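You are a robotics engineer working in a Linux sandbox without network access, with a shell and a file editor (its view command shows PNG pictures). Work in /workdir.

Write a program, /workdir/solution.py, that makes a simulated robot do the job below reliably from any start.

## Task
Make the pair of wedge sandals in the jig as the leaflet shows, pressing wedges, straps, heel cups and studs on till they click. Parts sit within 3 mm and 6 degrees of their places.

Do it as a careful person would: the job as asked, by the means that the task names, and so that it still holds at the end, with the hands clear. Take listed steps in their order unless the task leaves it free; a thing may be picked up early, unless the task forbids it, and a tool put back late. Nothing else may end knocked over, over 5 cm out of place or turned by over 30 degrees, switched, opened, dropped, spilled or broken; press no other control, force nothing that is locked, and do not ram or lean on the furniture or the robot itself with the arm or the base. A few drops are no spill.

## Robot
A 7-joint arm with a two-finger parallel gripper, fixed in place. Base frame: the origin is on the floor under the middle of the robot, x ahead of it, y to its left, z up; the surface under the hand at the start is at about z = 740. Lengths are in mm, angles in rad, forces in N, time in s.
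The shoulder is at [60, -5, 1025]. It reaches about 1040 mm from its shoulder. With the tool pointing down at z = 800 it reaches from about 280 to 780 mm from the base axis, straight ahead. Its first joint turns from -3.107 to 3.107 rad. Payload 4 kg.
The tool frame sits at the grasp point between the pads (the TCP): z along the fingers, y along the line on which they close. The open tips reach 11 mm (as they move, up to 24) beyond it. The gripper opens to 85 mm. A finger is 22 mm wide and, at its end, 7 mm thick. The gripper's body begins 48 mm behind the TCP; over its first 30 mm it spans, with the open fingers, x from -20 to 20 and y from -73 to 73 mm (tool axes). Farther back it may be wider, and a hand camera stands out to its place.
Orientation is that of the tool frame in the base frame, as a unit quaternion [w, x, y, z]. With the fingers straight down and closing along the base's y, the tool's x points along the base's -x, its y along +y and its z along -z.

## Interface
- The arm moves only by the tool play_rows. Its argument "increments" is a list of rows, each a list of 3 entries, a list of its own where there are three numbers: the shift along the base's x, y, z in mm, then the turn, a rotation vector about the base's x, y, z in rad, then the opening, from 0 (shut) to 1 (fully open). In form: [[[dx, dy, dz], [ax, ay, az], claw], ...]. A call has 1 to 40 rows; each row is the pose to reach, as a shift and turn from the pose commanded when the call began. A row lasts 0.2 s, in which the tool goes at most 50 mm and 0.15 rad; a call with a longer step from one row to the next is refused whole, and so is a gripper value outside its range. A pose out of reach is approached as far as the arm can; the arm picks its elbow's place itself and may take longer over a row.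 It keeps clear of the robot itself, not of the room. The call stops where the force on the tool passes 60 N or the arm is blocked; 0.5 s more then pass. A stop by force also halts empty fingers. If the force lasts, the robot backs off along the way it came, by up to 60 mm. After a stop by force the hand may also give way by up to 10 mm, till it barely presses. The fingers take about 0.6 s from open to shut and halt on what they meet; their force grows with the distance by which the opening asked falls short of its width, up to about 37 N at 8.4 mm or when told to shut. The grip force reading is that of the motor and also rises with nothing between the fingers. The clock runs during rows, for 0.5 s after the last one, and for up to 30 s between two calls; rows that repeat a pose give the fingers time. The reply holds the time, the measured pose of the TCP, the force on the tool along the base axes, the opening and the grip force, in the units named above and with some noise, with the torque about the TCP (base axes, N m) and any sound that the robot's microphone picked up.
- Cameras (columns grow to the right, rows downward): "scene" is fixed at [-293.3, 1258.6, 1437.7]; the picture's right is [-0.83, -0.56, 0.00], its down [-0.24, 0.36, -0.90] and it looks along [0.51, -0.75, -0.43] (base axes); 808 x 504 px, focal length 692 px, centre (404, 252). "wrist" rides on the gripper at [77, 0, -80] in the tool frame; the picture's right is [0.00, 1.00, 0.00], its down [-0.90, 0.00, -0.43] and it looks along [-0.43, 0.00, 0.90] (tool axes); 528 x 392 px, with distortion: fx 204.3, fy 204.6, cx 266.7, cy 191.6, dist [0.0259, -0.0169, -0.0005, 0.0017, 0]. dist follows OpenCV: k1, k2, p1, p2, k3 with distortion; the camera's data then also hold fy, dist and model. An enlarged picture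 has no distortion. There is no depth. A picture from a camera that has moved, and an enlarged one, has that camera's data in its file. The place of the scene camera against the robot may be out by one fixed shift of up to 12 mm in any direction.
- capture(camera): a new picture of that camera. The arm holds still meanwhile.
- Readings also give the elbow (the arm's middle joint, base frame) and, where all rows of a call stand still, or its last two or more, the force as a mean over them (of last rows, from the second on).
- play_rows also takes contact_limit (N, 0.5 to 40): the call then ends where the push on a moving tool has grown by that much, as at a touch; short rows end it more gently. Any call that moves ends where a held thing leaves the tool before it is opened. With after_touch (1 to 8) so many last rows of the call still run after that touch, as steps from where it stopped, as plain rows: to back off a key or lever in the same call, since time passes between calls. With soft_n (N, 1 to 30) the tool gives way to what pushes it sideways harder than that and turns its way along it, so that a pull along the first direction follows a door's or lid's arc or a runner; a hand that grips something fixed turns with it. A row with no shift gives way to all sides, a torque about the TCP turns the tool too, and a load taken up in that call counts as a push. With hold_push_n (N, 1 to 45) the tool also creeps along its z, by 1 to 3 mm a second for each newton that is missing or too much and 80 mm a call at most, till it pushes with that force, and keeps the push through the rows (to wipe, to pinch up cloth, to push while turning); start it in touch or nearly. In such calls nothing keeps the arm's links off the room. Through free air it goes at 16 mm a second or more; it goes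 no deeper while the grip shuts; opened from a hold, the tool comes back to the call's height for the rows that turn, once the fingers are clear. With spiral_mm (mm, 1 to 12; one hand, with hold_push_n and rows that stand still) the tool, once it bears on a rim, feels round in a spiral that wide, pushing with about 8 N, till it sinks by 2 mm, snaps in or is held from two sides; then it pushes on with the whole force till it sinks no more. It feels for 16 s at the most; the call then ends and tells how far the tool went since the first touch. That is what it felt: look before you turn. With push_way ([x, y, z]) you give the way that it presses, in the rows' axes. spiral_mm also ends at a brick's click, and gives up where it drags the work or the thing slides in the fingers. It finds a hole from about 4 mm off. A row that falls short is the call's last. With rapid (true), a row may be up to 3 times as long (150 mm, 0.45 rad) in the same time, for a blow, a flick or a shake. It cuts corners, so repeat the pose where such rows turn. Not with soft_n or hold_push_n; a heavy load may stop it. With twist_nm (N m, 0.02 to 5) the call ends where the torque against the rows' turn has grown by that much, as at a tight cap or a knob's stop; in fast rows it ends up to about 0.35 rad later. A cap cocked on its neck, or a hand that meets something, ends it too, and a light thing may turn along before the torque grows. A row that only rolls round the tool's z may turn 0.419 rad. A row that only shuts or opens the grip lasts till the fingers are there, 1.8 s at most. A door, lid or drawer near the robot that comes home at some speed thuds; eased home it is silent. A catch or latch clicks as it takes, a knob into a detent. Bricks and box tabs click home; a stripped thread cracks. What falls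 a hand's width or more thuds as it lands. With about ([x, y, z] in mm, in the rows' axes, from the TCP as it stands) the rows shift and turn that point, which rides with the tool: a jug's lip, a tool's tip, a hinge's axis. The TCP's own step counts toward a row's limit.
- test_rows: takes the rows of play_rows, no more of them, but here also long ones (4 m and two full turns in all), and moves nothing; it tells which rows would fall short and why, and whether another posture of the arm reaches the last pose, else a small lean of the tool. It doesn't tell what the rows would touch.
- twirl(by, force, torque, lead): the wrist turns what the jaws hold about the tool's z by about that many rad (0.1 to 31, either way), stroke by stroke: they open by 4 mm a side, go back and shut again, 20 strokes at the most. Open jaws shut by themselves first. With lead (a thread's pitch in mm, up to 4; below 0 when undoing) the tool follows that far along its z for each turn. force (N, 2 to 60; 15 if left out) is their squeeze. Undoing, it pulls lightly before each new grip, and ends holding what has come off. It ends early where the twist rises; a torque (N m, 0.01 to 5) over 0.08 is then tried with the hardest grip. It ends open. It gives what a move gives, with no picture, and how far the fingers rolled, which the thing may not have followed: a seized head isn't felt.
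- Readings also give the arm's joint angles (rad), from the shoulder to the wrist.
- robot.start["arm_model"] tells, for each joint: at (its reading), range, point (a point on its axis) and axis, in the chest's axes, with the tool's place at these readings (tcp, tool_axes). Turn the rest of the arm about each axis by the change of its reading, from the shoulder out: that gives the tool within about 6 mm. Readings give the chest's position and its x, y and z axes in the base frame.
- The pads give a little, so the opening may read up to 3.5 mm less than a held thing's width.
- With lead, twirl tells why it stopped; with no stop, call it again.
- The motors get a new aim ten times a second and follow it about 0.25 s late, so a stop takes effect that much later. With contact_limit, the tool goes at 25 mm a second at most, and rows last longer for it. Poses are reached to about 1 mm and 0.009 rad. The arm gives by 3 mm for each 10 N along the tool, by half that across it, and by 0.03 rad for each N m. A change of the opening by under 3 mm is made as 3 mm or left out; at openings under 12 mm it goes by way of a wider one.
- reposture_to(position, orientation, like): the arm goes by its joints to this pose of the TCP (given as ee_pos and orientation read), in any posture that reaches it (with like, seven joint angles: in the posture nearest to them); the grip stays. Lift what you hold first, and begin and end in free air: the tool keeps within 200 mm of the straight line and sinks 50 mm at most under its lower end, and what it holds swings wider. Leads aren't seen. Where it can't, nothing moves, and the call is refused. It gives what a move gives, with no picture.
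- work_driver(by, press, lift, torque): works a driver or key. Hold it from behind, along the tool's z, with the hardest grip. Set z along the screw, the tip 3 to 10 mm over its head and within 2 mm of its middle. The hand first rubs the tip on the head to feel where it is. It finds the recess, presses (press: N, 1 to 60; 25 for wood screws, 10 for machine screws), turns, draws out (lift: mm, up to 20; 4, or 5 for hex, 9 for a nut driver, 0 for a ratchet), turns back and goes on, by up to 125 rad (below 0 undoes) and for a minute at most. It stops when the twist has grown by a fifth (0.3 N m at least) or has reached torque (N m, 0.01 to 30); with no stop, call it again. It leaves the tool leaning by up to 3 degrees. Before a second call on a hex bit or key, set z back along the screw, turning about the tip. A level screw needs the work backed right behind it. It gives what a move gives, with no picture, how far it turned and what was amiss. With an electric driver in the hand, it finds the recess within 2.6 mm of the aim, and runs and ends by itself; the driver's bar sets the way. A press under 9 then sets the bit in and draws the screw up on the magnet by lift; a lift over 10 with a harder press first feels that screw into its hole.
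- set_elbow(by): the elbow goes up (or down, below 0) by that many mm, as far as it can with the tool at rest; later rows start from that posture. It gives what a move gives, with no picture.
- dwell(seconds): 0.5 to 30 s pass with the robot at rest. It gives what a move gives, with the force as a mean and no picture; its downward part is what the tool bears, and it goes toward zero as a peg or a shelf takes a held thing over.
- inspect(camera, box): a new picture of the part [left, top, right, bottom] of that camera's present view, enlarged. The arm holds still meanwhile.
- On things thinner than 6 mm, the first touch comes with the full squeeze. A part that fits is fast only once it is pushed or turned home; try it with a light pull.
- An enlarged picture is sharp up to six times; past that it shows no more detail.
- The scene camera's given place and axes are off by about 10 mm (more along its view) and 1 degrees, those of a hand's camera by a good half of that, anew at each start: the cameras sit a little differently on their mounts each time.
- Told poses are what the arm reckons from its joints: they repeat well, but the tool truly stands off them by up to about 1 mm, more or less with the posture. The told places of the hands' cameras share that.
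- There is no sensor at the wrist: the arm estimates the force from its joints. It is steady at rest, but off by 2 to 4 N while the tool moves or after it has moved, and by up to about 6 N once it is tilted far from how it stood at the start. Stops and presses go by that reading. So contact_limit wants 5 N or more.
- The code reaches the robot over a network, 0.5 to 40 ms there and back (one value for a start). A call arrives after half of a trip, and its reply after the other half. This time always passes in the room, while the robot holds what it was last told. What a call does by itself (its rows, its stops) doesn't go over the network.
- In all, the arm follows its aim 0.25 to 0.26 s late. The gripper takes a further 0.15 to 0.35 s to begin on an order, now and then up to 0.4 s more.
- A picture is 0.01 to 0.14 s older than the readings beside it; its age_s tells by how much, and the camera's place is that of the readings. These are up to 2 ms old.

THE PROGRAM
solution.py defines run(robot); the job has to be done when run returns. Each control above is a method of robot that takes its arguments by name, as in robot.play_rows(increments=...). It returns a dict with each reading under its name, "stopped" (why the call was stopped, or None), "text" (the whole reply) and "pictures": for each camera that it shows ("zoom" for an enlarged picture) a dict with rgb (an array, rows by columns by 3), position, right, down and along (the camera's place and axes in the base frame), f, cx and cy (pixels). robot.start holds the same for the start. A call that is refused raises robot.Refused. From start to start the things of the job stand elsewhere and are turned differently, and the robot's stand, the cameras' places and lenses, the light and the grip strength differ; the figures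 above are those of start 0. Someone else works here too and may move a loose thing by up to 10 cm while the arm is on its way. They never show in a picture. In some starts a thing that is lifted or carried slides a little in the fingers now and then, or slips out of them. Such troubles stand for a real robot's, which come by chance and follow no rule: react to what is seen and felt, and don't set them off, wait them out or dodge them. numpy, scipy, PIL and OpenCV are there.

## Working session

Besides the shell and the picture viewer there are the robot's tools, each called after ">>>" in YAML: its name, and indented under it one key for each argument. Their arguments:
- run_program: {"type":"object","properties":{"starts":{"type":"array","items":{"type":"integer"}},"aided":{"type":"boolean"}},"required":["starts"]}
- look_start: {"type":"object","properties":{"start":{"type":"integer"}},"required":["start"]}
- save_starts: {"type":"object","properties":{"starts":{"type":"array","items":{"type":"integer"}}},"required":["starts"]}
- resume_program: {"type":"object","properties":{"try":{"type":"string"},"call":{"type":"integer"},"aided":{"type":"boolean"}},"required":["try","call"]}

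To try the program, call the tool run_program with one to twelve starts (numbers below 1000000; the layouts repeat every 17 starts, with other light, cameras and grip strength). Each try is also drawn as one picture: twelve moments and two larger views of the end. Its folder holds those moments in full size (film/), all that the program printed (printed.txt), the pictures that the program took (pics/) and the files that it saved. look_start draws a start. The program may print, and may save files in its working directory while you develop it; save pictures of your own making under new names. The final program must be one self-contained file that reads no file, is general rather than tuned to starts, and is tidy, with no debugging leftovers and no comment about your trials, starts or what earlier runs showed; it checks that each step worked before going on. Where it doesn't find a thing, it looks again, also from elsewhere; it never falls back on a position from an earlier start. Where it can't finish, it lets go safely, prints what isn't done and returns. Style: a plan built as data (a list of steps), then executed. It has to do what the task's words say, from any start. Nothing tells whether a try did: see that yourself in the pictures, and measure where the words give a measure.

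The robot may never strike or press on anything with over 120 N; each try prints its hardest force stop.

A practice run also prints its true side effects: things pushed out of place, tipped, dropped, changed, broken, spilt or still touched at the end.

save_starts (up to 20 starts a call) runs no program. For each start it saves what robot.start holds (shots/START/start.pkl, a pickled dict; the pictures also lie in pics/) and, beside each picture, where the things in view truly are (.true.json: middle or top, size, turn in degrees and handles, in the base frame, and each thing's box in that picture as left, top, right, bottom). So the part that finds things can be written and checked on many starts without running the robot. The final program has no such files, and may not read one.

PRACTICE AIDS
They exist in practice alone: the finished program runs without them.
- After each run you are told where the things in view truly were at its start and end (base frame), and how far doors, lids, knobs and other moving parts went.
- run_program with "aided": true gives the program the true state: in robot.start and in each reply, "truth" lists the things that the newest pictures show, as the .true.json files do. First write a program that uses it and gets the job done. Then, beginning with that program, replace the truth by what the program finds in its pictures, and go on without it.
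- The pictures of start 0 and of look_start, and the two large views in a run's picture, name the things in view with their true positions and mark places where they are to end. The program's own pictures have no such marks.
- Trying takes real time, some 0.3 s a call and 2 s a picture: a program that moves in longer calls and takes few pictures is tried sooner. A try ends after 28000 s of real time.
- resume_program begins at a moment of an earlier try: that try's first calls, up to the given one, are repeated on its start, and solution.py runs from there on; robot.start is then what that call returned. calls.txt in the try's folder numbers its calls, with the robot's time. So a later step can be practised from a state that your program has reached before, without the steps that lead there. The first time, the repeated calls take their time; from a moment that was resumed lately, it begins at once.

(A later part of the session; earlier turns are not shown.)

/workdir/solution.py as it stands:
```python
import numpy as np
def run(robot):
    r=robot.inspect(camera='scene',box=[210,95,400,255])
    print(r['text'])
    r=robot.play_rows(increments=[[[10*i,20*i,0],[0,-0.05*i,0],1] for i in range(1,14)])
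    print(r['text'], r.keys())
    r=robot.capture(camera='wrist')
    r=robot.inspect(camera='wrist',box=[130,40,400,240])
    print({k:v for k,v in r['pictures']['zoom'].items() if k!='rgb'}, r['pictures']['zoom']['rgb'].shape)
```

View /workdir/runs/002_start0/pics/001_zoom.png

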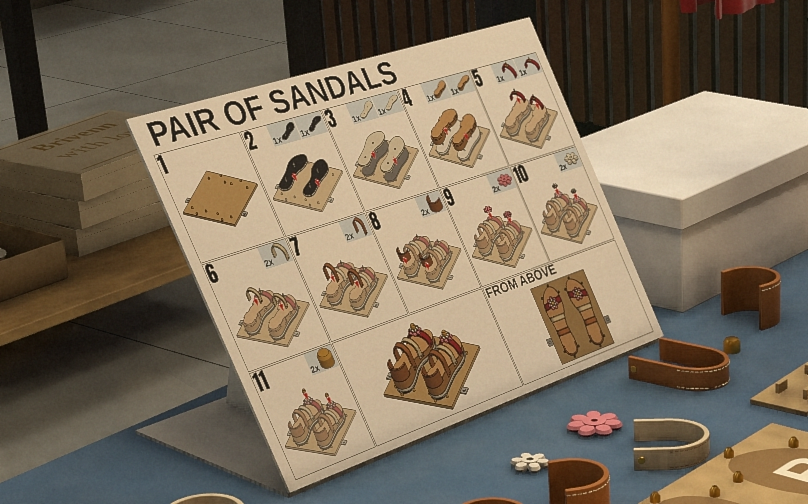

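View /workdir/runs/002_start0/pics/003_wrist.png

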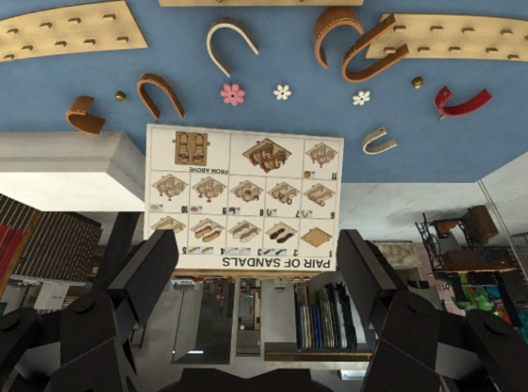

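View /workdir/runs/002_start0/film.png

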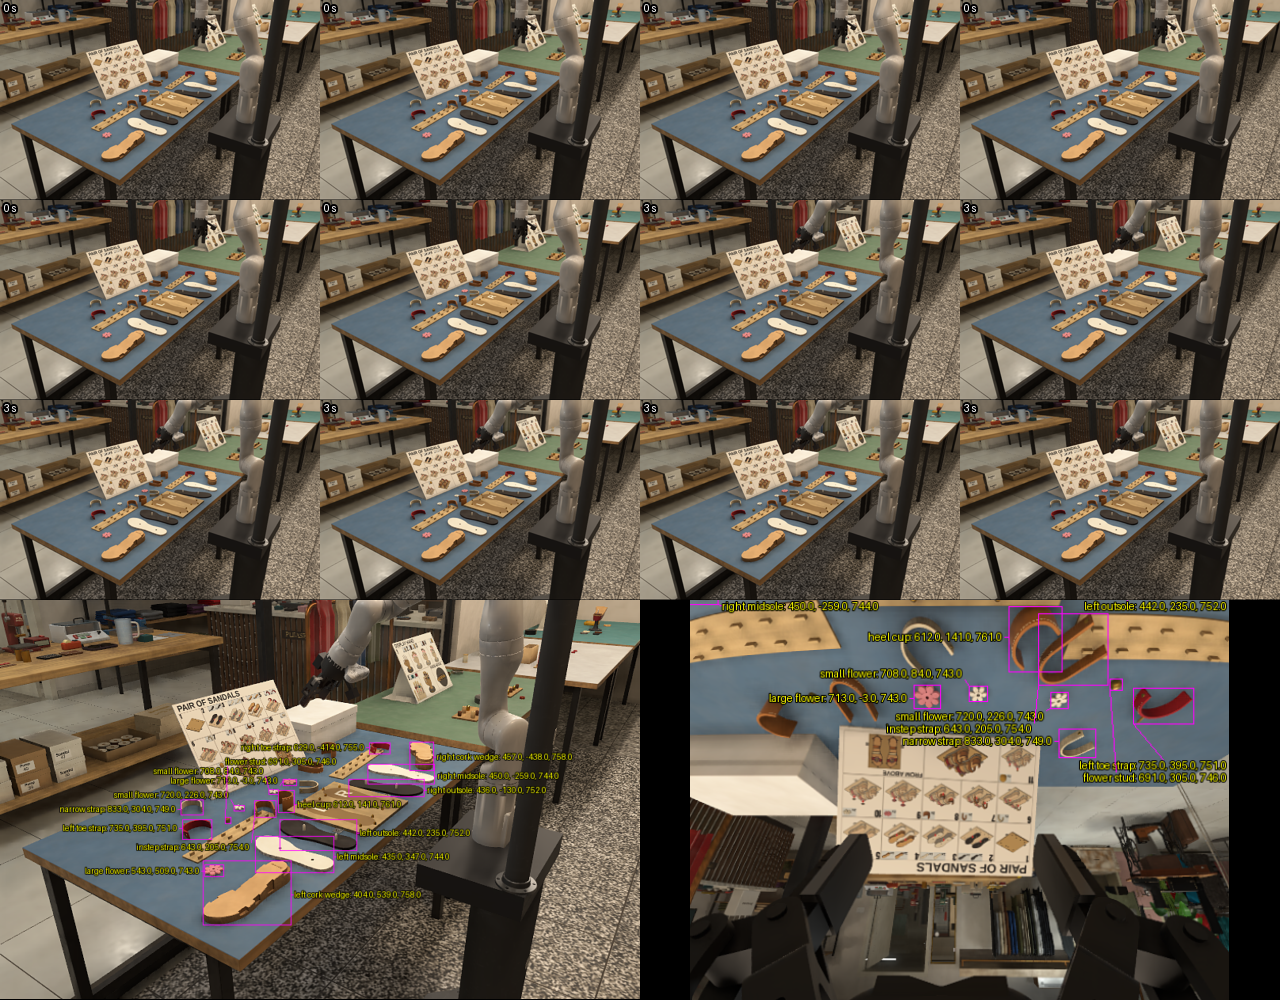

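```bash
cd /workdir; cat > dev_base.py <<'E'
import numpy as np, cv2, pickle
from scipy.spatial.transform import Rotation as Rot
def qR(q): return Rot.from_quat([q[1],q[2],q[3],q[0]]).as_matrix()
def Rz(a): return Rot.from_rotvec([0,0,a]).as_matrix()
def Ry(a): return Rot.from_rotvec([0,a,0]).as_matrix()
def Rx(a): return Rot.from_rotvec([a,0,0]).as_matrix()
DOWN=np.diag([-1.,1,-1])
class A:
    def __init__(s,robot):
        s.r=robot; s.last=robot.start; s.p=np.array(robot.start['ee_pos']); s.R=qR(robot.start['orientation']); s.g=1.
    def go(s,p=None,R=None,g=None,step=40,ang=0.13,hold=1,**kw):
        p=s.p if p is None else np.array(p,float); R=s.R if R is None else R; g=s.g if g is None else g
        d=p-s.p; w=Rot.from_matrix(R@s.R.T).as_rotvec()
        n=int(max(1,np.ceil(np.linalg.norm(d)/step),np.ceil(np.linalg.norm(w)/ang)))
        rows=[[list(d*i/n),list(w*i/n),g] for i in range(1,n+1)]
        rows+=[rows[-1]]*hold
        s.last=s.r.play_rows(increments=rows,**kw); s.p=p; s.R=R; s.g=g
        if s.last['stopped']:
            print('STOP',s.last['stopped']); s.p=np.array(s.last['ee_pos']); s.R=qR(s.last['orientation'])
        return s.last
    def zoom(s,box,cam='wrist'):
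        return s.r.inspect(camera=cam,box=[int(v) for v in box])['pictures']['zoom']
    def look(s,pt,dist,az=0,tilt=0,**kw):
        # camera looks at pt from dist; tilt = camera axis angle from straight down, toward azimuth az
        R=Rz(az)@Ry(-(tilt-0.444))@DOWN
        al=R@np.array([-0.4295,0,0.903]); c=np.array(pt)-al*dist
        return s.go(c-R@np.array([77,0,-80.]),R,**kw)
E
cat dev_base.py > solution.py; cat >> solution.py <<'E'
def run(robot):
    a=A(robot)
    a.look([850,40,850],300,0,1.0)
    robot.capture(camera='wrist')
    for y in (90,150,210):
        for x in (140,220,300):
            a.zoom([x,y,x+100,y+75])
E
```

```text
(no output)
```

>>> run_program:
  starts: [0]

```text
start 0: the program ran to its end; ended at 3 s after 11 calls; force stops 0; side effects: none; picture: runs/003_start0/film.png
truly, at the start (base frame, mm): left outsole middle [442.0, 235.0, 752.0], turned -87.0 degrees; left midsole middle [435.0, 347.0, 744.0], turned -90.0 degrees; large flower middle [543.0, 509.0, 743.0], turned 34.0 degrees; small flower middle [720.0, 226.0, 743.0], turned -126.0 degrees; right outsole middle [436.0, -130.0, 752.0], turned 104.0 degrees; right midsole middle [450.0, -259.0, 744.0], turned -90.0 degrees; large flower middle [713.0, -3.0, 743.0], turned -88.0 degrees; small flower middle [708.0, 84.0, 743.0], turned 117.0 degrees; left cork wedge middle [404.0, 539.0, 758.0], turned -3.0 degrees; left toe strap middle [735.0, 395.0, 751.0], turned 86.0 degrees; narrow strap middle [833.0, 304.0, 749.0], turned 48.0 degrees; instep strap middle [643.0, 205.0, 754.0], turned 47.0 degrees; heel cup middle [612.0, 141.0, 761.0], turned -38.0 degrees; flower stud middle [691.0, 305.0, 746.0], turned -173.0 degrees; right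 cork wedge middle [457.0, -438.0, 758.0], turned -151.0 degrees; right toe strap middle [629.0, -414.0, 755.0], turned 78.0 degrees
truly, at the end (base frame, mm): left outsole middle [442.0, 235.0, 752.0], turned -87.0 degrees; left midsole middle [435.0, 347.0, 744.0], turned -90.0 degrees; large flower middle [543.0, 509.0, 743.0], turned 34.0 degrees; small flower middle [720.0, 226.0, 743.0], turned -126.0 degrees; right outsole middle [436.0, -130.0, 752.0], turned 104.0 degrees; right midsole middle [450.0, -259.0, 744.0], turned -90.0 degrees; large flower middle [713.0, -3.0, 743.0], turned -88.0 degrees; small flower middle [708.0, 84.0, 743.0], turned 117.0 degrees; left cork wedge middle [404.0, 539.0, 758.0], turned -3.0 degrees; left toe strap middle [735.0, 395.0, 751.0], turned 86.0 degrees; narrow strap middle [833.0, 304.0, 749.0], turned 48.0 degrees; instep strap middle [643.0, 205.0, 754.0], turned 47.0 degrees; heel cup middle [612.0, 141.0, 761.0], turned -38.0 degrees; flower stud middle [691.0, 305.0, 746.0], turned -173.0 degrees; right cork wedge middle [457.0, -438.0, 758.0], turned -151.0 degrees; right toe strap middle [629.0, -414.0, 755.0], turned 78.0 degrees
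```

```bash
cd /workdir; cat > mont.py <<'E'
import sys,cv2,numpy as np,glob
def mont(files,out,cols=3,rot=False,scale=1,label=True):
    ims=[]
    for f in files:
        im=cv2.imread(f) if isinstance(f,str) else f
        if rot: im=im[::-1,::-1].copy()
        if scale!=1: im=cv2.resize(im,None,fx=scale,fy=scale,interpolation=cv2.INTER_AREA if scale<1 else cv2.INTER_CUBIC)
        if label and isinstance(f,str): cv2.putText(im,f.split('/')[-1][:-4],(3,14),0,0.5,(0,255,255),1)
        ims.append(im)
    h=max(i.shape[0] for i in ims); w=max(i.shape[1] for i in ims)
    rows=(len(ims)+cols-1)//cols
    M=np.zeros((h*rows,w*cols,3),np.uint8)
    for k,i in enumerate(ims): M[k//cols*h:k//cols*h+i.shape[0],k%cols*w:k%cols*w+i.shape[1]]=i
    cv2.imwrite(out,M)
if __name__=='__main__':
    import argparse
    p=argparse.ArgumentParser(); p.add_argument('files',nargs='+'); p.add_argument('-o',default='tmp/m.png'); p.add_argument('-c',type=int,default=3); p.add_argument('-r',action='store_true'); p.add_argument('-s',type=float,default=1)
    a=p.parse_args(); mont(a.files,a.o,a.c,a.r,a.s)
E
python3 mont.py -r $(ls -r runs/003_start0/pics/*zoom.png)
```

```text
(no output)
```

View /workdir/tmp/m.png

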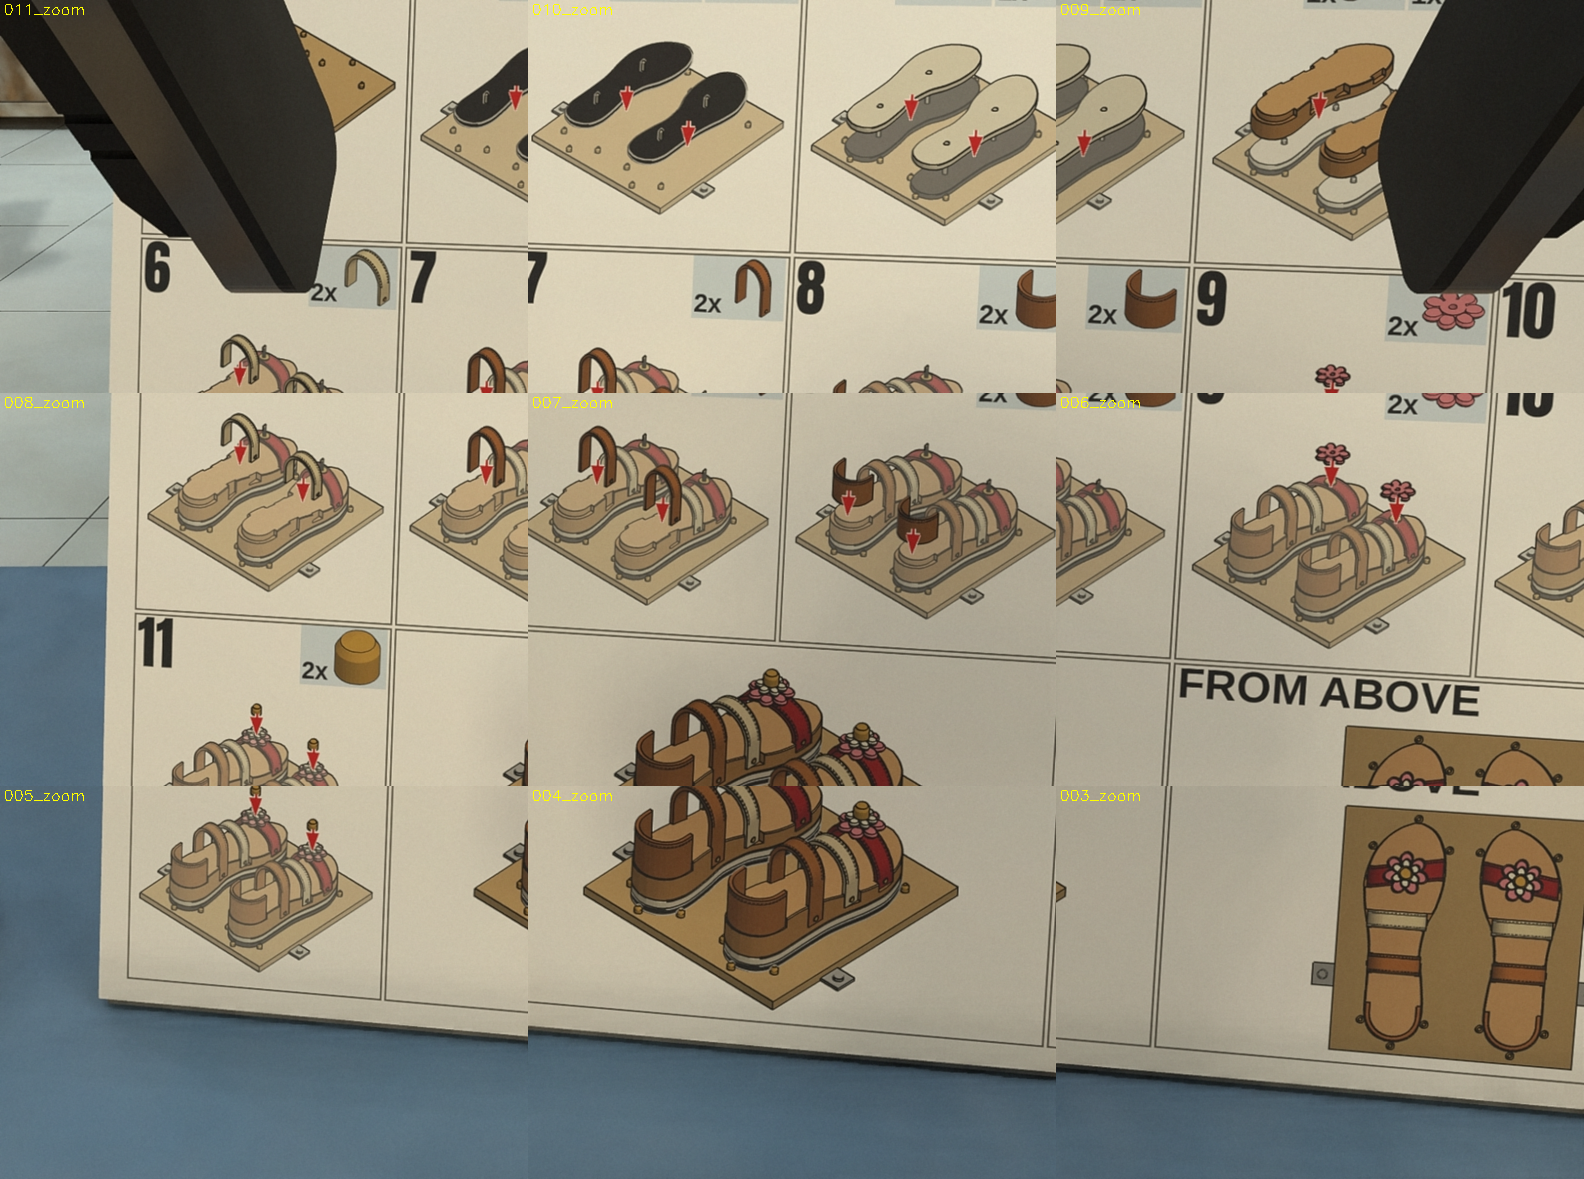

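```bash
cd /workdir; cat >> dev_base.py <<'E'
    def shot(s,pt,size):
        # zoom onto pt, size mm wide
        p=np.array(s.last['ee_pos']); R=qR(s.last['orientation'])
        c=p+R@np.array([77,0,-80.]); ax=R@np.array([[0,1,0],[-0.903,0,-0.4295],[-0.4295,0,0.903]]).T
        v=(np.array(pt)-c)@ax; u=266.7+204.3*v[0]/v[2]; w=191.6+204.3*v[1]/v[2]; h=size/2/v[2]*204.3
        return s.zoom([max(0,u-h),max(0,w-h*0.742),min(528,u+h),min(392,w+h*0.742)])
E
cat dev_base.py > solution.py; cat >> solution.py <<'E'
def run(robot):
    a=A(robot)
    for pt,size in [([404,539,760],270),([435,347,745],330),([442,235,750],330),([450,50,750],360),([600,330,745],400),([735,395,750],110),([643,205,754],130),([612,141,761],90),([691,305,746],70),([713,-3,743],90),([620,0,750],110)]:
        a.look(pt,max(220,size*0.9),0,0.1)
        a.shot(pt,size)
    for pt,size,az in [([404,539,760],250,0),([404,500,760],110,0),([404,600,760],110,0),([404,450,760],110,0),([442,235,750],250,1.2),([735,395,750],110,0),([643,205,754],130,0.7),([612,141,761],90,0),([691,305,746],70,0),([713,-3,743],90,0),([620,0,750],110,0),([560,50,750],130,0)]:
        a.look(pt,250,az,0.9)
        a.shot(pt,size)
E
```

```text
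(no output)
```

>>> run_program:
  starts: [0]

```text
start 0: the program ran to its end; ended at 42 s after 46 calls; force stops 0; side effects: none; picture: runs/004_start0/film.png
truly, at the start (base frame, mm): left outsole middle [442.0, 235.0, 752.0], turned -87.0 degrees; left midsole middle [435.0, 347.0, 744.0], turned -90.0 degrees; large flower middle [543.0, 509.0, 743.0], turned 34.0 degrees; small flower middle [720.0, 226.0, 743.0], turned -126.0 degrees; right outsole middle [436.0, -130.0, 752.0], turned 104.0 degrees; right midsole middle [450.0, -259.0, 744.0], turned -90.0 degrees; large flower middle [713.0, -3.0, 743.0], turned -88.0 degrees; small flower middle [708.0, 84.0, 743.0], turned 117.0 degrees; left cork wedge middle [404.0, 539.0, 758.0], turned -3.0 degrees; left toe strap middle [735.0, 395.0, 751.0], turned 86.0 degrees; narrow strap middle [833.0, 304.0, 749.0], turned 48.0 degrees; instep strap middle [643.0, 205.0, 754.0], turned 47.0 degrees; heel cup middle [612.0, 141.0, 761.0], turned -38.0 degrees; flower stud middle [691.0, 305.0, 746.0], turned -173.0 degrees; right cork wedge middle [457.0, -438.0, 758.0], turned -151.0 degrees; right toe strap middle [629.0, -414.0, 755.0], turned 78.0 degrees
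truly, at the end (base frame, mm): left outsole middle [442.0, 235.0, 752.0], turned -87.0 degrees; left midsole middle [435.0, 347.0, 744.0], turned -90.0 degrees; large flower middle [543.0, 509.0, 743.0], turned 34.0 degrees; small flower middle [720.0, 226.0, 743.0], turned -126.0 degrees; right outsole middle [436.0, -130.0, 752.0], turned 104.0 degrees; right midsole middle [450.0, -259.0, 744.0], turned -90.0 degrees; large flower middle [713.0, -3.0, 743.0], turned -88.0 degrees; small flower middle [708.0, 84.0, 743.0], turned 117.0 degrees; left cork wedge middle [404.0, 539.0, 758.0], turned -3.0 degrees; left toe strap middle [735.0, 395.0, 751.0], turned 86.0 degrees; narrow strap middle [833.0, 304.0, 749.0], turned 48.0 degrees; instep strap middle [643.0, 205.0, 754.0], turned 47.0 degrees; heel cup middle [612.0, 141.0, 761.0], turned -38.0 degrees; flower stud middle [691.0, 305.0, 746.0], turned -173.0 degrees; right cork wedge middle [457.0, -438.0, 758.0], turned -151.0 degrees; right toe strap middle [629.0, -414.0, 755.0], turned 78.0 degrees
```

```bash
cd /workdir; d=$(ls -d runs/* | tail -1); cat $d/printed.txt; python3 mont.py $(ls $d/pics/*zoom.png | head -11) -o tmp/a.png;  python3 mont.py -r $(ls $d/pics/*zoom.png | tail -12) -o tmp/b.png
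```

```text
(no output)
```

View /workdir/tmp/a.png

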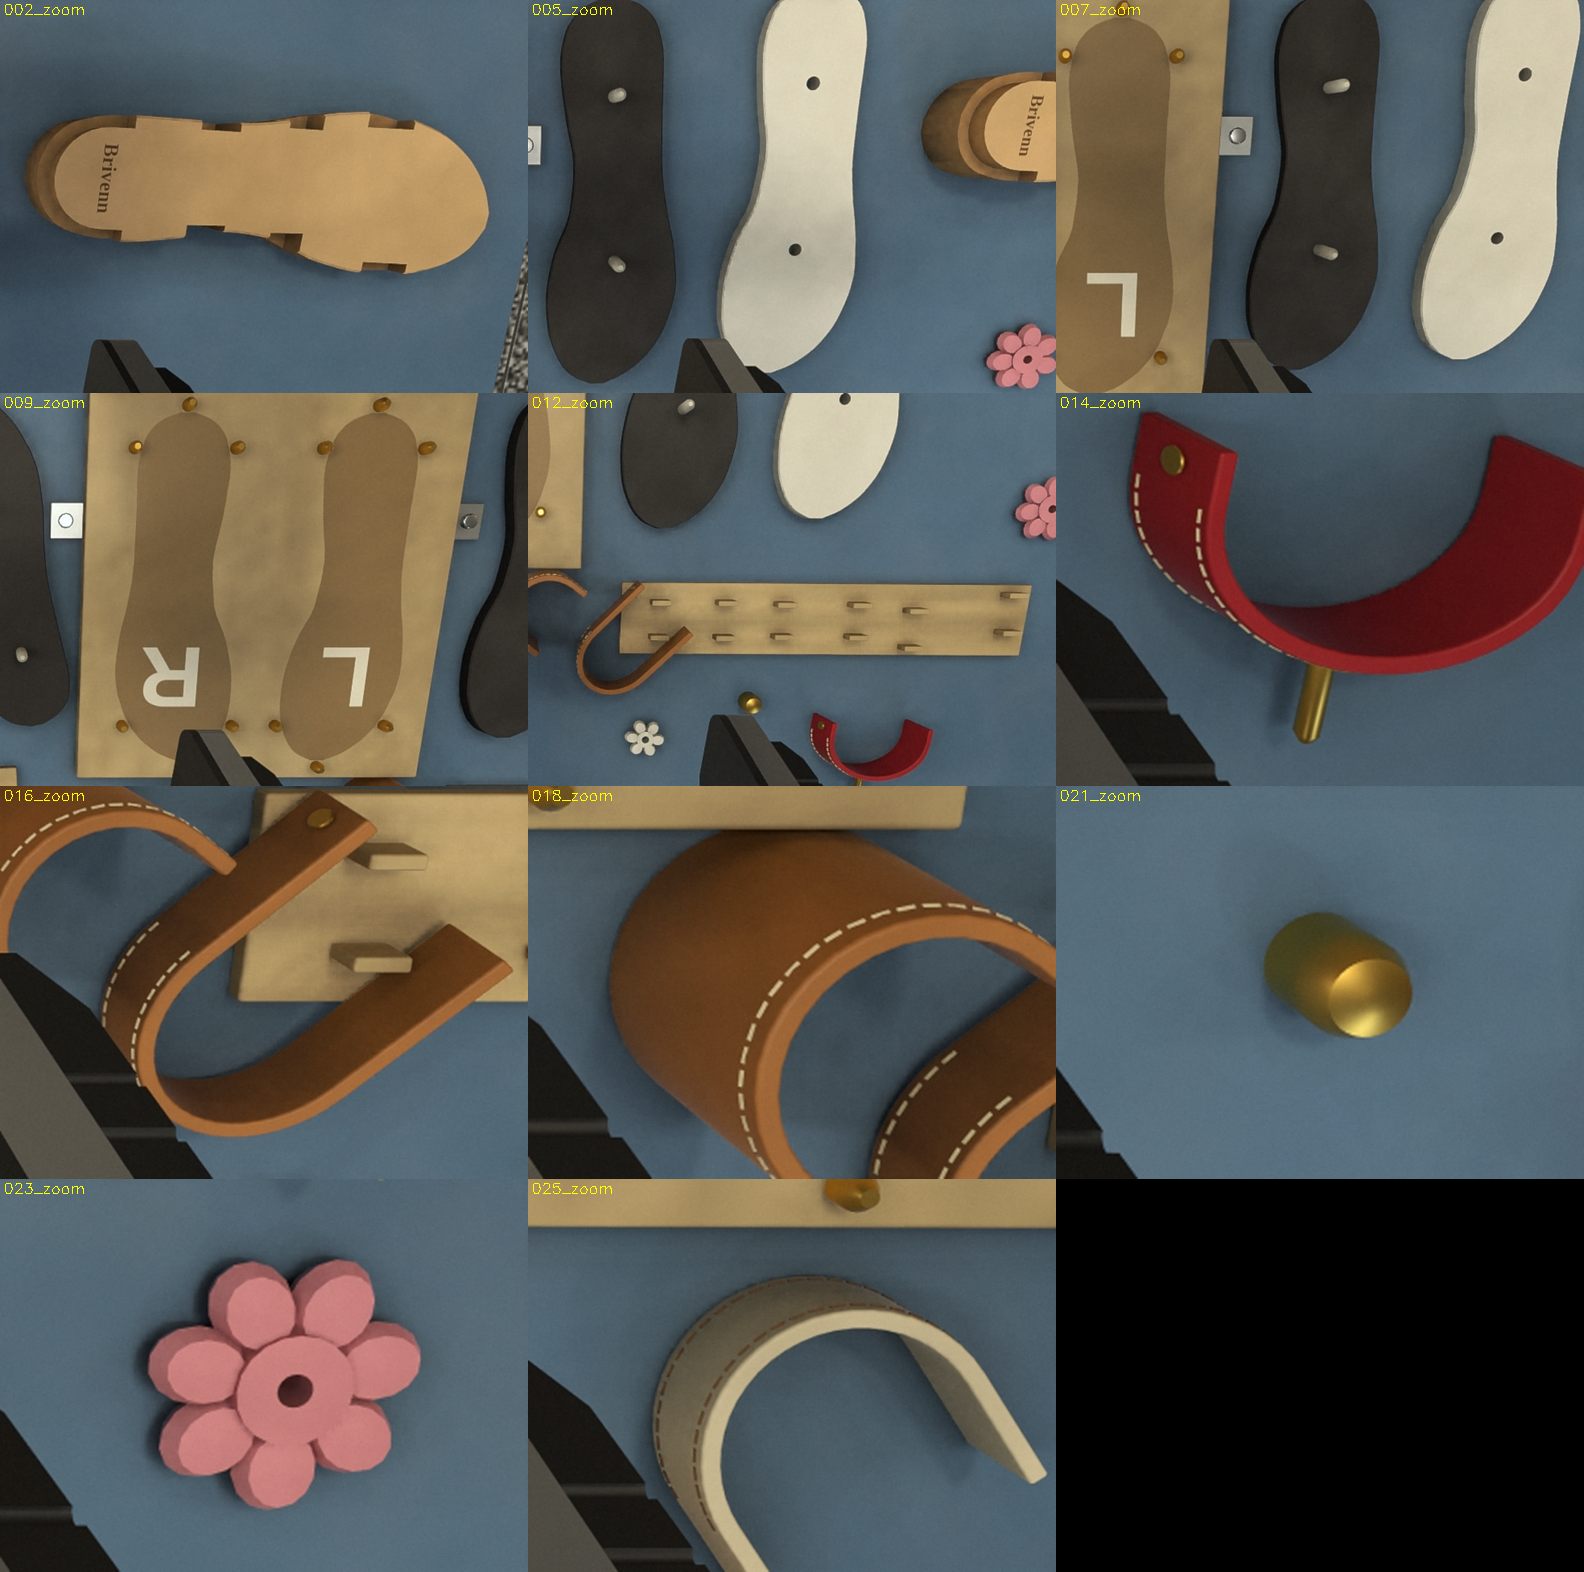

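View /workdir/tmp/b.png

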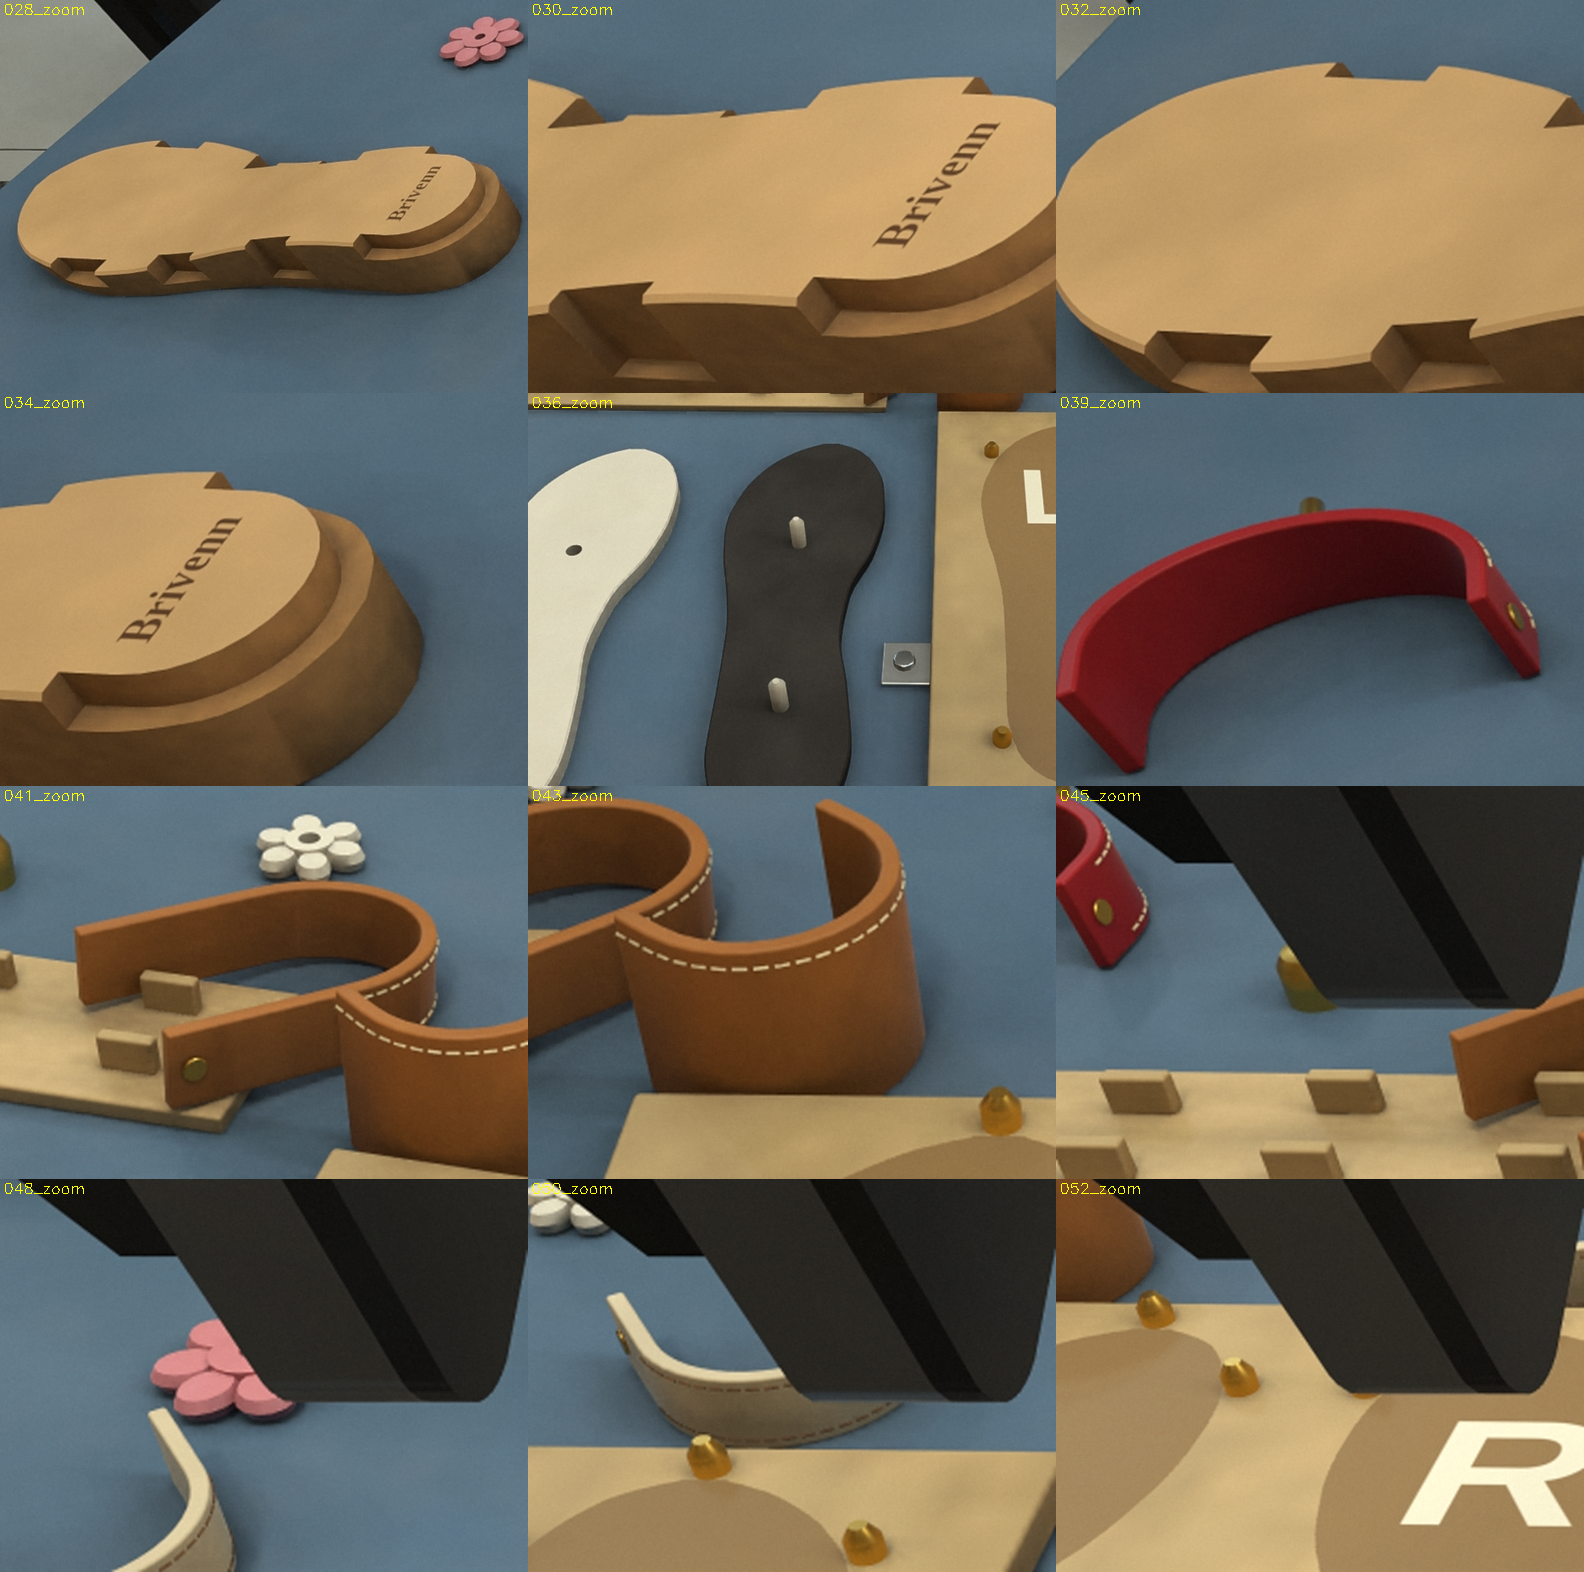

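```bash
cd /workdir; cat runs/004_start0/calls.txt | head -8; ls runs/004_start0/pics | head -12 | tr '\n' ' '; cat dev_base.py > solution.py; cat >> solution.py <<'E'
import time,os
def run(robot):
    a=A(robot); t0=time.time()
    print(os.getcwd(), [m for m in dir(robot) if m[0]!='_'])
    r=a.look([404,539,760],243,0,0.1); print(a.p, r['text'], r['pictures'].keys())
    r=a.look([435,347,745],300,0,0.1); print(a.p, r['text'], r['pictures'].keys())
    r=robot.test_rows(increments=[[[400,0,0],[0,0,0],1],[[0,0,0],[0,0,2.5],1]]); print(r)
    print(time.time()-t0)
    r=a.go([560,620,850],DOWN); print(a.p,r['text'])
    for k in range(3):
        r=a.go(hold=2); print(r['ee_pos'],r['orientation'])
    for d in (0.2,0.4,0.6,0.8,1.0,0.5,0):
        r=a.go([560+d,620,850],hold=1); print(d,r['ee_pos'],r['orientation'])
    print(time.time()-t0)
    for g in (1,0.8,0.6,0.4,0.2,0):
        a.go([560,620,775],g=g,hold=4)
        r=a.go([560,620,740],step=3,contact_limit=6,hold=0)
        print(g,r['ee_pos'],r['force'],r['grip_width'],r['grip_force'],r['time'])
        if g==1: print(r['text'])
        r=robot.dwell(seconds=0.5); print('   ',r['ee_pos'],r['force'])
        a.go(a.p+[0,0,25])
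    print(time.time()-t0)
    a.go([560,620,900],g=0); robot.capture(camera='wrist'); robot.inspect(camera='scene',box=[150,150,450,400])
    print(time.time()-t0)
E
```

```text
1 3.9 s play_rows
2 4.0 s inspect
3 5.7 s play_rows
4 5.8 s inspect
5 7.1 s play_rows
6 7.1 s inspect
7 9.0 s play_rows
8 9.1 s inspect
000_scene.json 000_scene.png 000_wrist.json 000_wrist.png 002_zoom.json 002_zoom.png 005_zoom.json 005_zoom.png 007_zoom.json 007_zoom.png 009_zoom.json 009_zoom.png 
```

>>> run_program:
  starts: [0]

```text
start 0: the program ran to its end; ended at 59 s after 41 calls; force stops 0; side effects: none; picture: runs/005_start0/film.png
truly, at the start (base frame, mm): left outsole middle [442.0, 235.0, 752.0], turned -87.0 degrees; left midsole middle [435.0, 347.0, 744.0], turned -90.0 degrees; large flower middle [543.0, 509.0, 743.0], turned 34.0 degrees; small flower middle [720.0, 226.0, 743.0], turned -126.0 degrees; right outsole middle [436.0, -130.0, 752.0], turned 104.0 degrees; right midsole middle [450.0, -259.0, 744.0], turned -90.0 degrees; large flower middle [713.0, -3.0, 743.0], turned -88.0 degrees; small flower middle [708.0, 84.0, 743.0], turned 117.0 degrees; left cork wedge middle [404.0, 539.0, 758.0], turned -3.0 degrees; left toe strap middle [735.0, 395.0, 751.0], turned 86.0 degrees; narrow strap middle [833.0, 304.0, 749.0], turned 48.0 degrees; instep strap middle [643.0, 205.0, 754.0], turned 47.0 degrees; heel cup middle [612.0, 141.0, 761.0], turned -38.0 degrees; flower stud middle [691.0, 305.0, 746.0], turned -173.0 degrees; right cork wedge middle [457.0, -438.0, 758.0], turned -151.0 degrees; right toe strap middle [629.0, -414.0, 755.0], turned 78.0 degrees
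truly, at the end (base frame, mm): left outsole middle [442.0, 235.0, 752.0], turned -87.0 degrees; left midsole middle [435.0, 347.0, 744.0], turned -90.0 degrees; large flower middle [543.0, 509.0, 743.0], turned 34.0 degrees; small flower middle [720.0, 226.0, 743.0], turned -126.0 degrees; right outsole middle [436.0, -130.0, 752.0], turned 104.0 degrees; right midsole middle [450.0, -259.0, 744.0], turned -90.0 degrees; large flower middle [713.0, -3.0, 743.0], turned -88.0 degrees; small flower middle [708.0, 84.0, 743.0], turned 117.0 degrees; left cork wedge middle [404.0, 539.0, 758.0], turned -3.0 degrees; left toe strap middle [735.0, 395.0, 751.0], turned 86.0 degrees; narrow strap middle [833.0, 304.0, 749.0], turned 48.0 degrees; instep strap middle [643.0, 205.0, 754.0], turned 47.0 degrees; heel cup middle [612.0, 141.0, 761.0], turned -38.0 degrees; flower stud middle [691.0, 305.0, 746.0], turned -173.0 degrees; right cork wedge middle [457.0, -438.0, 758.0], turned -151.0 degrees; right toe strap middle [629.0, -414.0, 755.0], turned 78.0 degrees
houlder); short by 230.0 mm and 0.0 rad; another posture of the arm reaches the last pose)', 'would fall short': 'row 1, 2 (row 1: joint 6, 7 at its end (1 is at the shoulder); short by 230.0 mm and 0.0 rad; another posture of the arm reaches the last pose)', 'pictures': {}}
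4.258374214172363
[560. 620. 850.] time: 8.1
ee_pos: [531.4, 354.2, 911.2]
orientation: [-0.002, -0.008, 1.0, 0.003]
force: [-1.8, -0.7, 0.2]
moment: [0.07, -0.13, -0.05]
grip_width: 85.2
grip_force: 0.1
joint angles: [1.133, 1.414, 2.014, 1.171, -1.602, 2.042, -3.061]
elbow: [250.2, 370.8, 1085.0]
out of reach, approached as far as the arm can: row 6 (row 6: joint 6, 7 at its end (1 is at the shoulder); short by 11.0 mm and 0.017 rad)
joints allow a turn about the tool's z of: [0.0, -6.109]
chest position: [-0.1, -0.1, 1024.8]
chest axes: [[1.0, 0.0, 0.0], [0.0, 1.0, 0.0], [0.0, 0.0, 1.0]]
[531.5, 354.2, 911.1] [-0.002, -0.008, 1.0, 0.004]
[531.5, 354.2, 911.1] [-0.002, -0.008, 1.0, 0.004]
[531.5, 354.2, 911.1] [-0.002, -0.008, 1.0, 0.004]
0.2 [531.4, 354.3, 911.3] [-0.002, -0.008, 1.0, 0.004]
0.4 [531.5, 354.2, 911.0] [-0.002, -0.008, 1.0, 0.004]
0.6 [531.4, 354.3, 911.3] [-0.002, -0.008, 1.0, 0.004]
0.8 [531.9, 353.4, 911.2] [-0.002, -0.008, 1.0, 0.004]
1.0 [532.0, 353.3, 911.2] [-0.002, -0.008, 1.0, 0.004]
0.5 [532.0, 353.5, 911.4] [-0.002, -0.008, 1.0, 0.004]
0 [531.2, 354.4, 911.3] [-0.002, -0.008, 1.0, 0.004]
12.34367036819458
1 [531.5, 353.7, 801.0] [0.5, -0.1, -0.6] 85.2 0.0 22.8
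time: 22.8
ee_pos: [531.5, 353.7, 801.0]
orientation: [-0.002, -0.008, 1.0, 0.004]
force: [0.5, -0.1, -0.6]
moment: [-0.13, 0.04, 0.08]
grip_width: 85.2
grip_force: 0.0
joint angles: [1.203, 1.422, 1.649, 1.299, -1.454, 1.689, -3.018]
elbow: [221.9, 385.0, 1081.0]
joints allow a turn about the tool's z of: [0.0, -6.109]
chest position: [-0.1, -0.1, 1024.8]
chest axes: [[1.0, 0.0, 0.0], [0.0, 1.0, 0.0], [0.0, 0.0, 1.0]]
    [531.6, 353.9, 801.5] [0.5, -0.2, -0.6]
0.8 [531.2, 353.7, 800.7] [-1.5, -0.1, 0.6] 68.0 0.1 29.3
    [531.3, 353.8, 801.2] [-1.6, -0.1, 0.5]
0.6 [531.3, 353.9, 800.8] [-0.5, -0.1, -1.1] 51.2 0.1 35.7
    [531.4, 354.1, 801.3] [-0.6, -0.2, -1.1]
0.4 [531.2, 353.9, 800.9] [-0.3, 0.3, -0.7] 34.0 0.1 42.2
    [531.4, 354.0, 801.4] [-0.3, 0.4, -0.7]
0.2 [531.9, 353.6, 801.3] [0.5, -1.5, -1.6] 17.2 0.1 48.6
    [531.9, 353.7, 801.6] [0.5, -1.5, -1.6]
0 [531.4, 354.1, 801.4] [-0.2, -0.1, -0.9] 0.0 28.2 55.1
    [531.5, 354.1, 801.6] [-0.1, -0.1, -0.9]
38.01898813247681
40.535175800323486
```

```bash
cd /workdir; d=$(ls -d runs/* | tail -1); cat $d/printed.txt | grep -v chest; ls $d/pics
```

```text
/workdir/runs/005_start0 ['Refused', 'start']
[425.25812117 539.         900.49047341] time: 3.9
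ee_pos: [428.8, 351.5, 936.2]
orientation: [-0.126, -0.004, 0.992, 0.0]
force: [-0.7, 0.1, -0.3]
moment: [0.11, -0.1, 0.03]
grip_width: 85.2
grip_force: 0.1
joint angles: [1.243, 1.201, 1.695, 1.248, -1.23, 2.049, -3.063]
elbow: [199.1, 368.9, 1171.0]
out of reach, approached as far as the arm can: row 15 (row 15: joint 6, 7 at its end (1 is at the shoulder); short by 32.0 mm and 0.017 rad)
joints allow a turn about the tool's z of: [0.0, -6.283]
[450.56978882 347.         942.20247001] time: 5.7
ee_pos: [453.8, 158.6, 977.9]
orientation: [-0.127, -0.002, 0.992, 0.004]
force: [-0.4, 0.1, -1.8]
moment: [0.02, 0.04, 0.17]
grip_width: 85.2
grip_force: 0.1
joint angles: [1.033, 0.951, 1.571, 1.468, -0.845, 1.861, -2.663]
elbow: [247.8, 290.9, 1263.8]
joints allow a turn about the tool's z of: [0.524, -6.283]
{'stopped': None, 'text': 'would fall short: row 1, 2 (row 1: joint 6, 7 at its end (1 is at the shoulder); short by 230.0 mm and 0.0 rad; another posture of the arm reaches the last pose)', 'would fall short': 'row 1, 2 (row 1: joint 6, 7 at its end (1 is at the shoulder); short by 230.0 mm and 0.0 rad; another posture of the arm reaches the last pose)', 'pictures': {}}
4.258374214172363
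[560. 620. 850.] time: 8.1
ee_pos: [531.4, 354.2, 911.2]
orientation: [-0.002, -0.008, 1.0, 0.003]
force: [-1.8, -0.7, 0.2]
moment: [0.07, -0.13, -0.05]
grip_width: 85.2
grip_force: 0.1
joint angles: [1.133, 1.414, 2.014, 1.171, -1.602, 2.042, -3.061]
elbow: [250.2, 370.8, 1085.0]
out of reach, approached as far as the arm can: row 6 (row 6: joint 6, 7 at its end (1 is at the shoulder); short by 11.0 mm and 0.017 rad)
joints allow a turn about the tool's z of: [0.0, -6.109]
[531.5, 354.2, 911.1] [-0.002, -0.008, 1.0, 0.004]
[531.5, 354.2, 911.1] [-0.002, -0.008, 1.0, 0.004]
[531.5, 354.2, 911.1] [-0.002, -0.008, 1.0, 0.004]
0.2 [531.4, 354.3, 911.3] [-0.002, -0.008, 1.0, 0.004]
0.4 [531.5, 354.2, 911.0] [-0.002, -0.008, 1.0, 0.004]
0.6 [531.4, 354.3, 911.3] [-0.002, -0.008, 1.0, 0.004]
0.8 [531.9, 353.4, 911.2] [-0.002, -0.008, 1.0, 0.004]
1.0 [532.0, 353.3, 911.2] [-0.002, -0.008, 1.0, 0.004]
0.5 [532.0, 353.5, 911.4] [-0.002, -0.008, 1.0, 0.004]
0 [531.2, 354.4, 911.3] [-0.002, -0.008, 1.0, 0.004]
12.34367036819458
1 [531.5, 353.7, 801.0] [0.5, -0.1, -0.6] 85.2 0.0 22.8
time: 22.8
ee_pos: [531.5, 353.7, 801.0]
orientation: [-0.002, -0.008, 1.0, 0.004]
force: [0.5, -0.1, -0.6]
moment: [-0.13, 0.04, 0.08]
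grip_width: 85.2
grip_force: 0.0
joint angles: [1.203, 1.422, 1.649, 1.299, -1.454, 1.689, -3.018]
elbow: [221.9, 385.0, 1081.0]
joints allow a turn about the tool's z of: [0.0, -6.109]
    [531.6, 353.9, 801.5] [0.5, -0.2, -0.6]
0.8 [531.2, 353.7, 800.7] [-1.5, -0.1, 0.6] 68.0 0.1 29.3
    [531.3, 353.8, 801.2] [-1.6, -0.1, 0.5]
0.6 [531.3, 353.9, 800.8] [-0.5, -0.1, -1.1] 51.2 0.1 35.7
    [531.4, 354.1, 801.3] [-0.6, -0.2, -1.1]
0.4 [531.2, 353.9, 800.9] [-0.3, 0.3, -0.7] 34.0 0.1 42.2
    [531.4, 354.0, 801.4] [-0.3, 0.4, -0.7]
0.2 [531.9, 353.6, 801.3] [0.5, -1.5, -1.6] 17.2 0.1 48.6
    [531.9, 353.7, 801.6] [0.5, -1.5, -1.6]
0 [531.4, 354.1, 801.4] [-0.2, -0.1, -0.9] 0.0 28.2 55.1
    [531.5, 354.1, 801.6] [-0.1, -0.1, -0.9]
38.01898813247681
40.535175800323486
000_scene.json
000_scene.png
000_wrist.json
000_wrist.png
049_wrist.json
049_wrist.png
050_zoom.json
050_zoom.png
```

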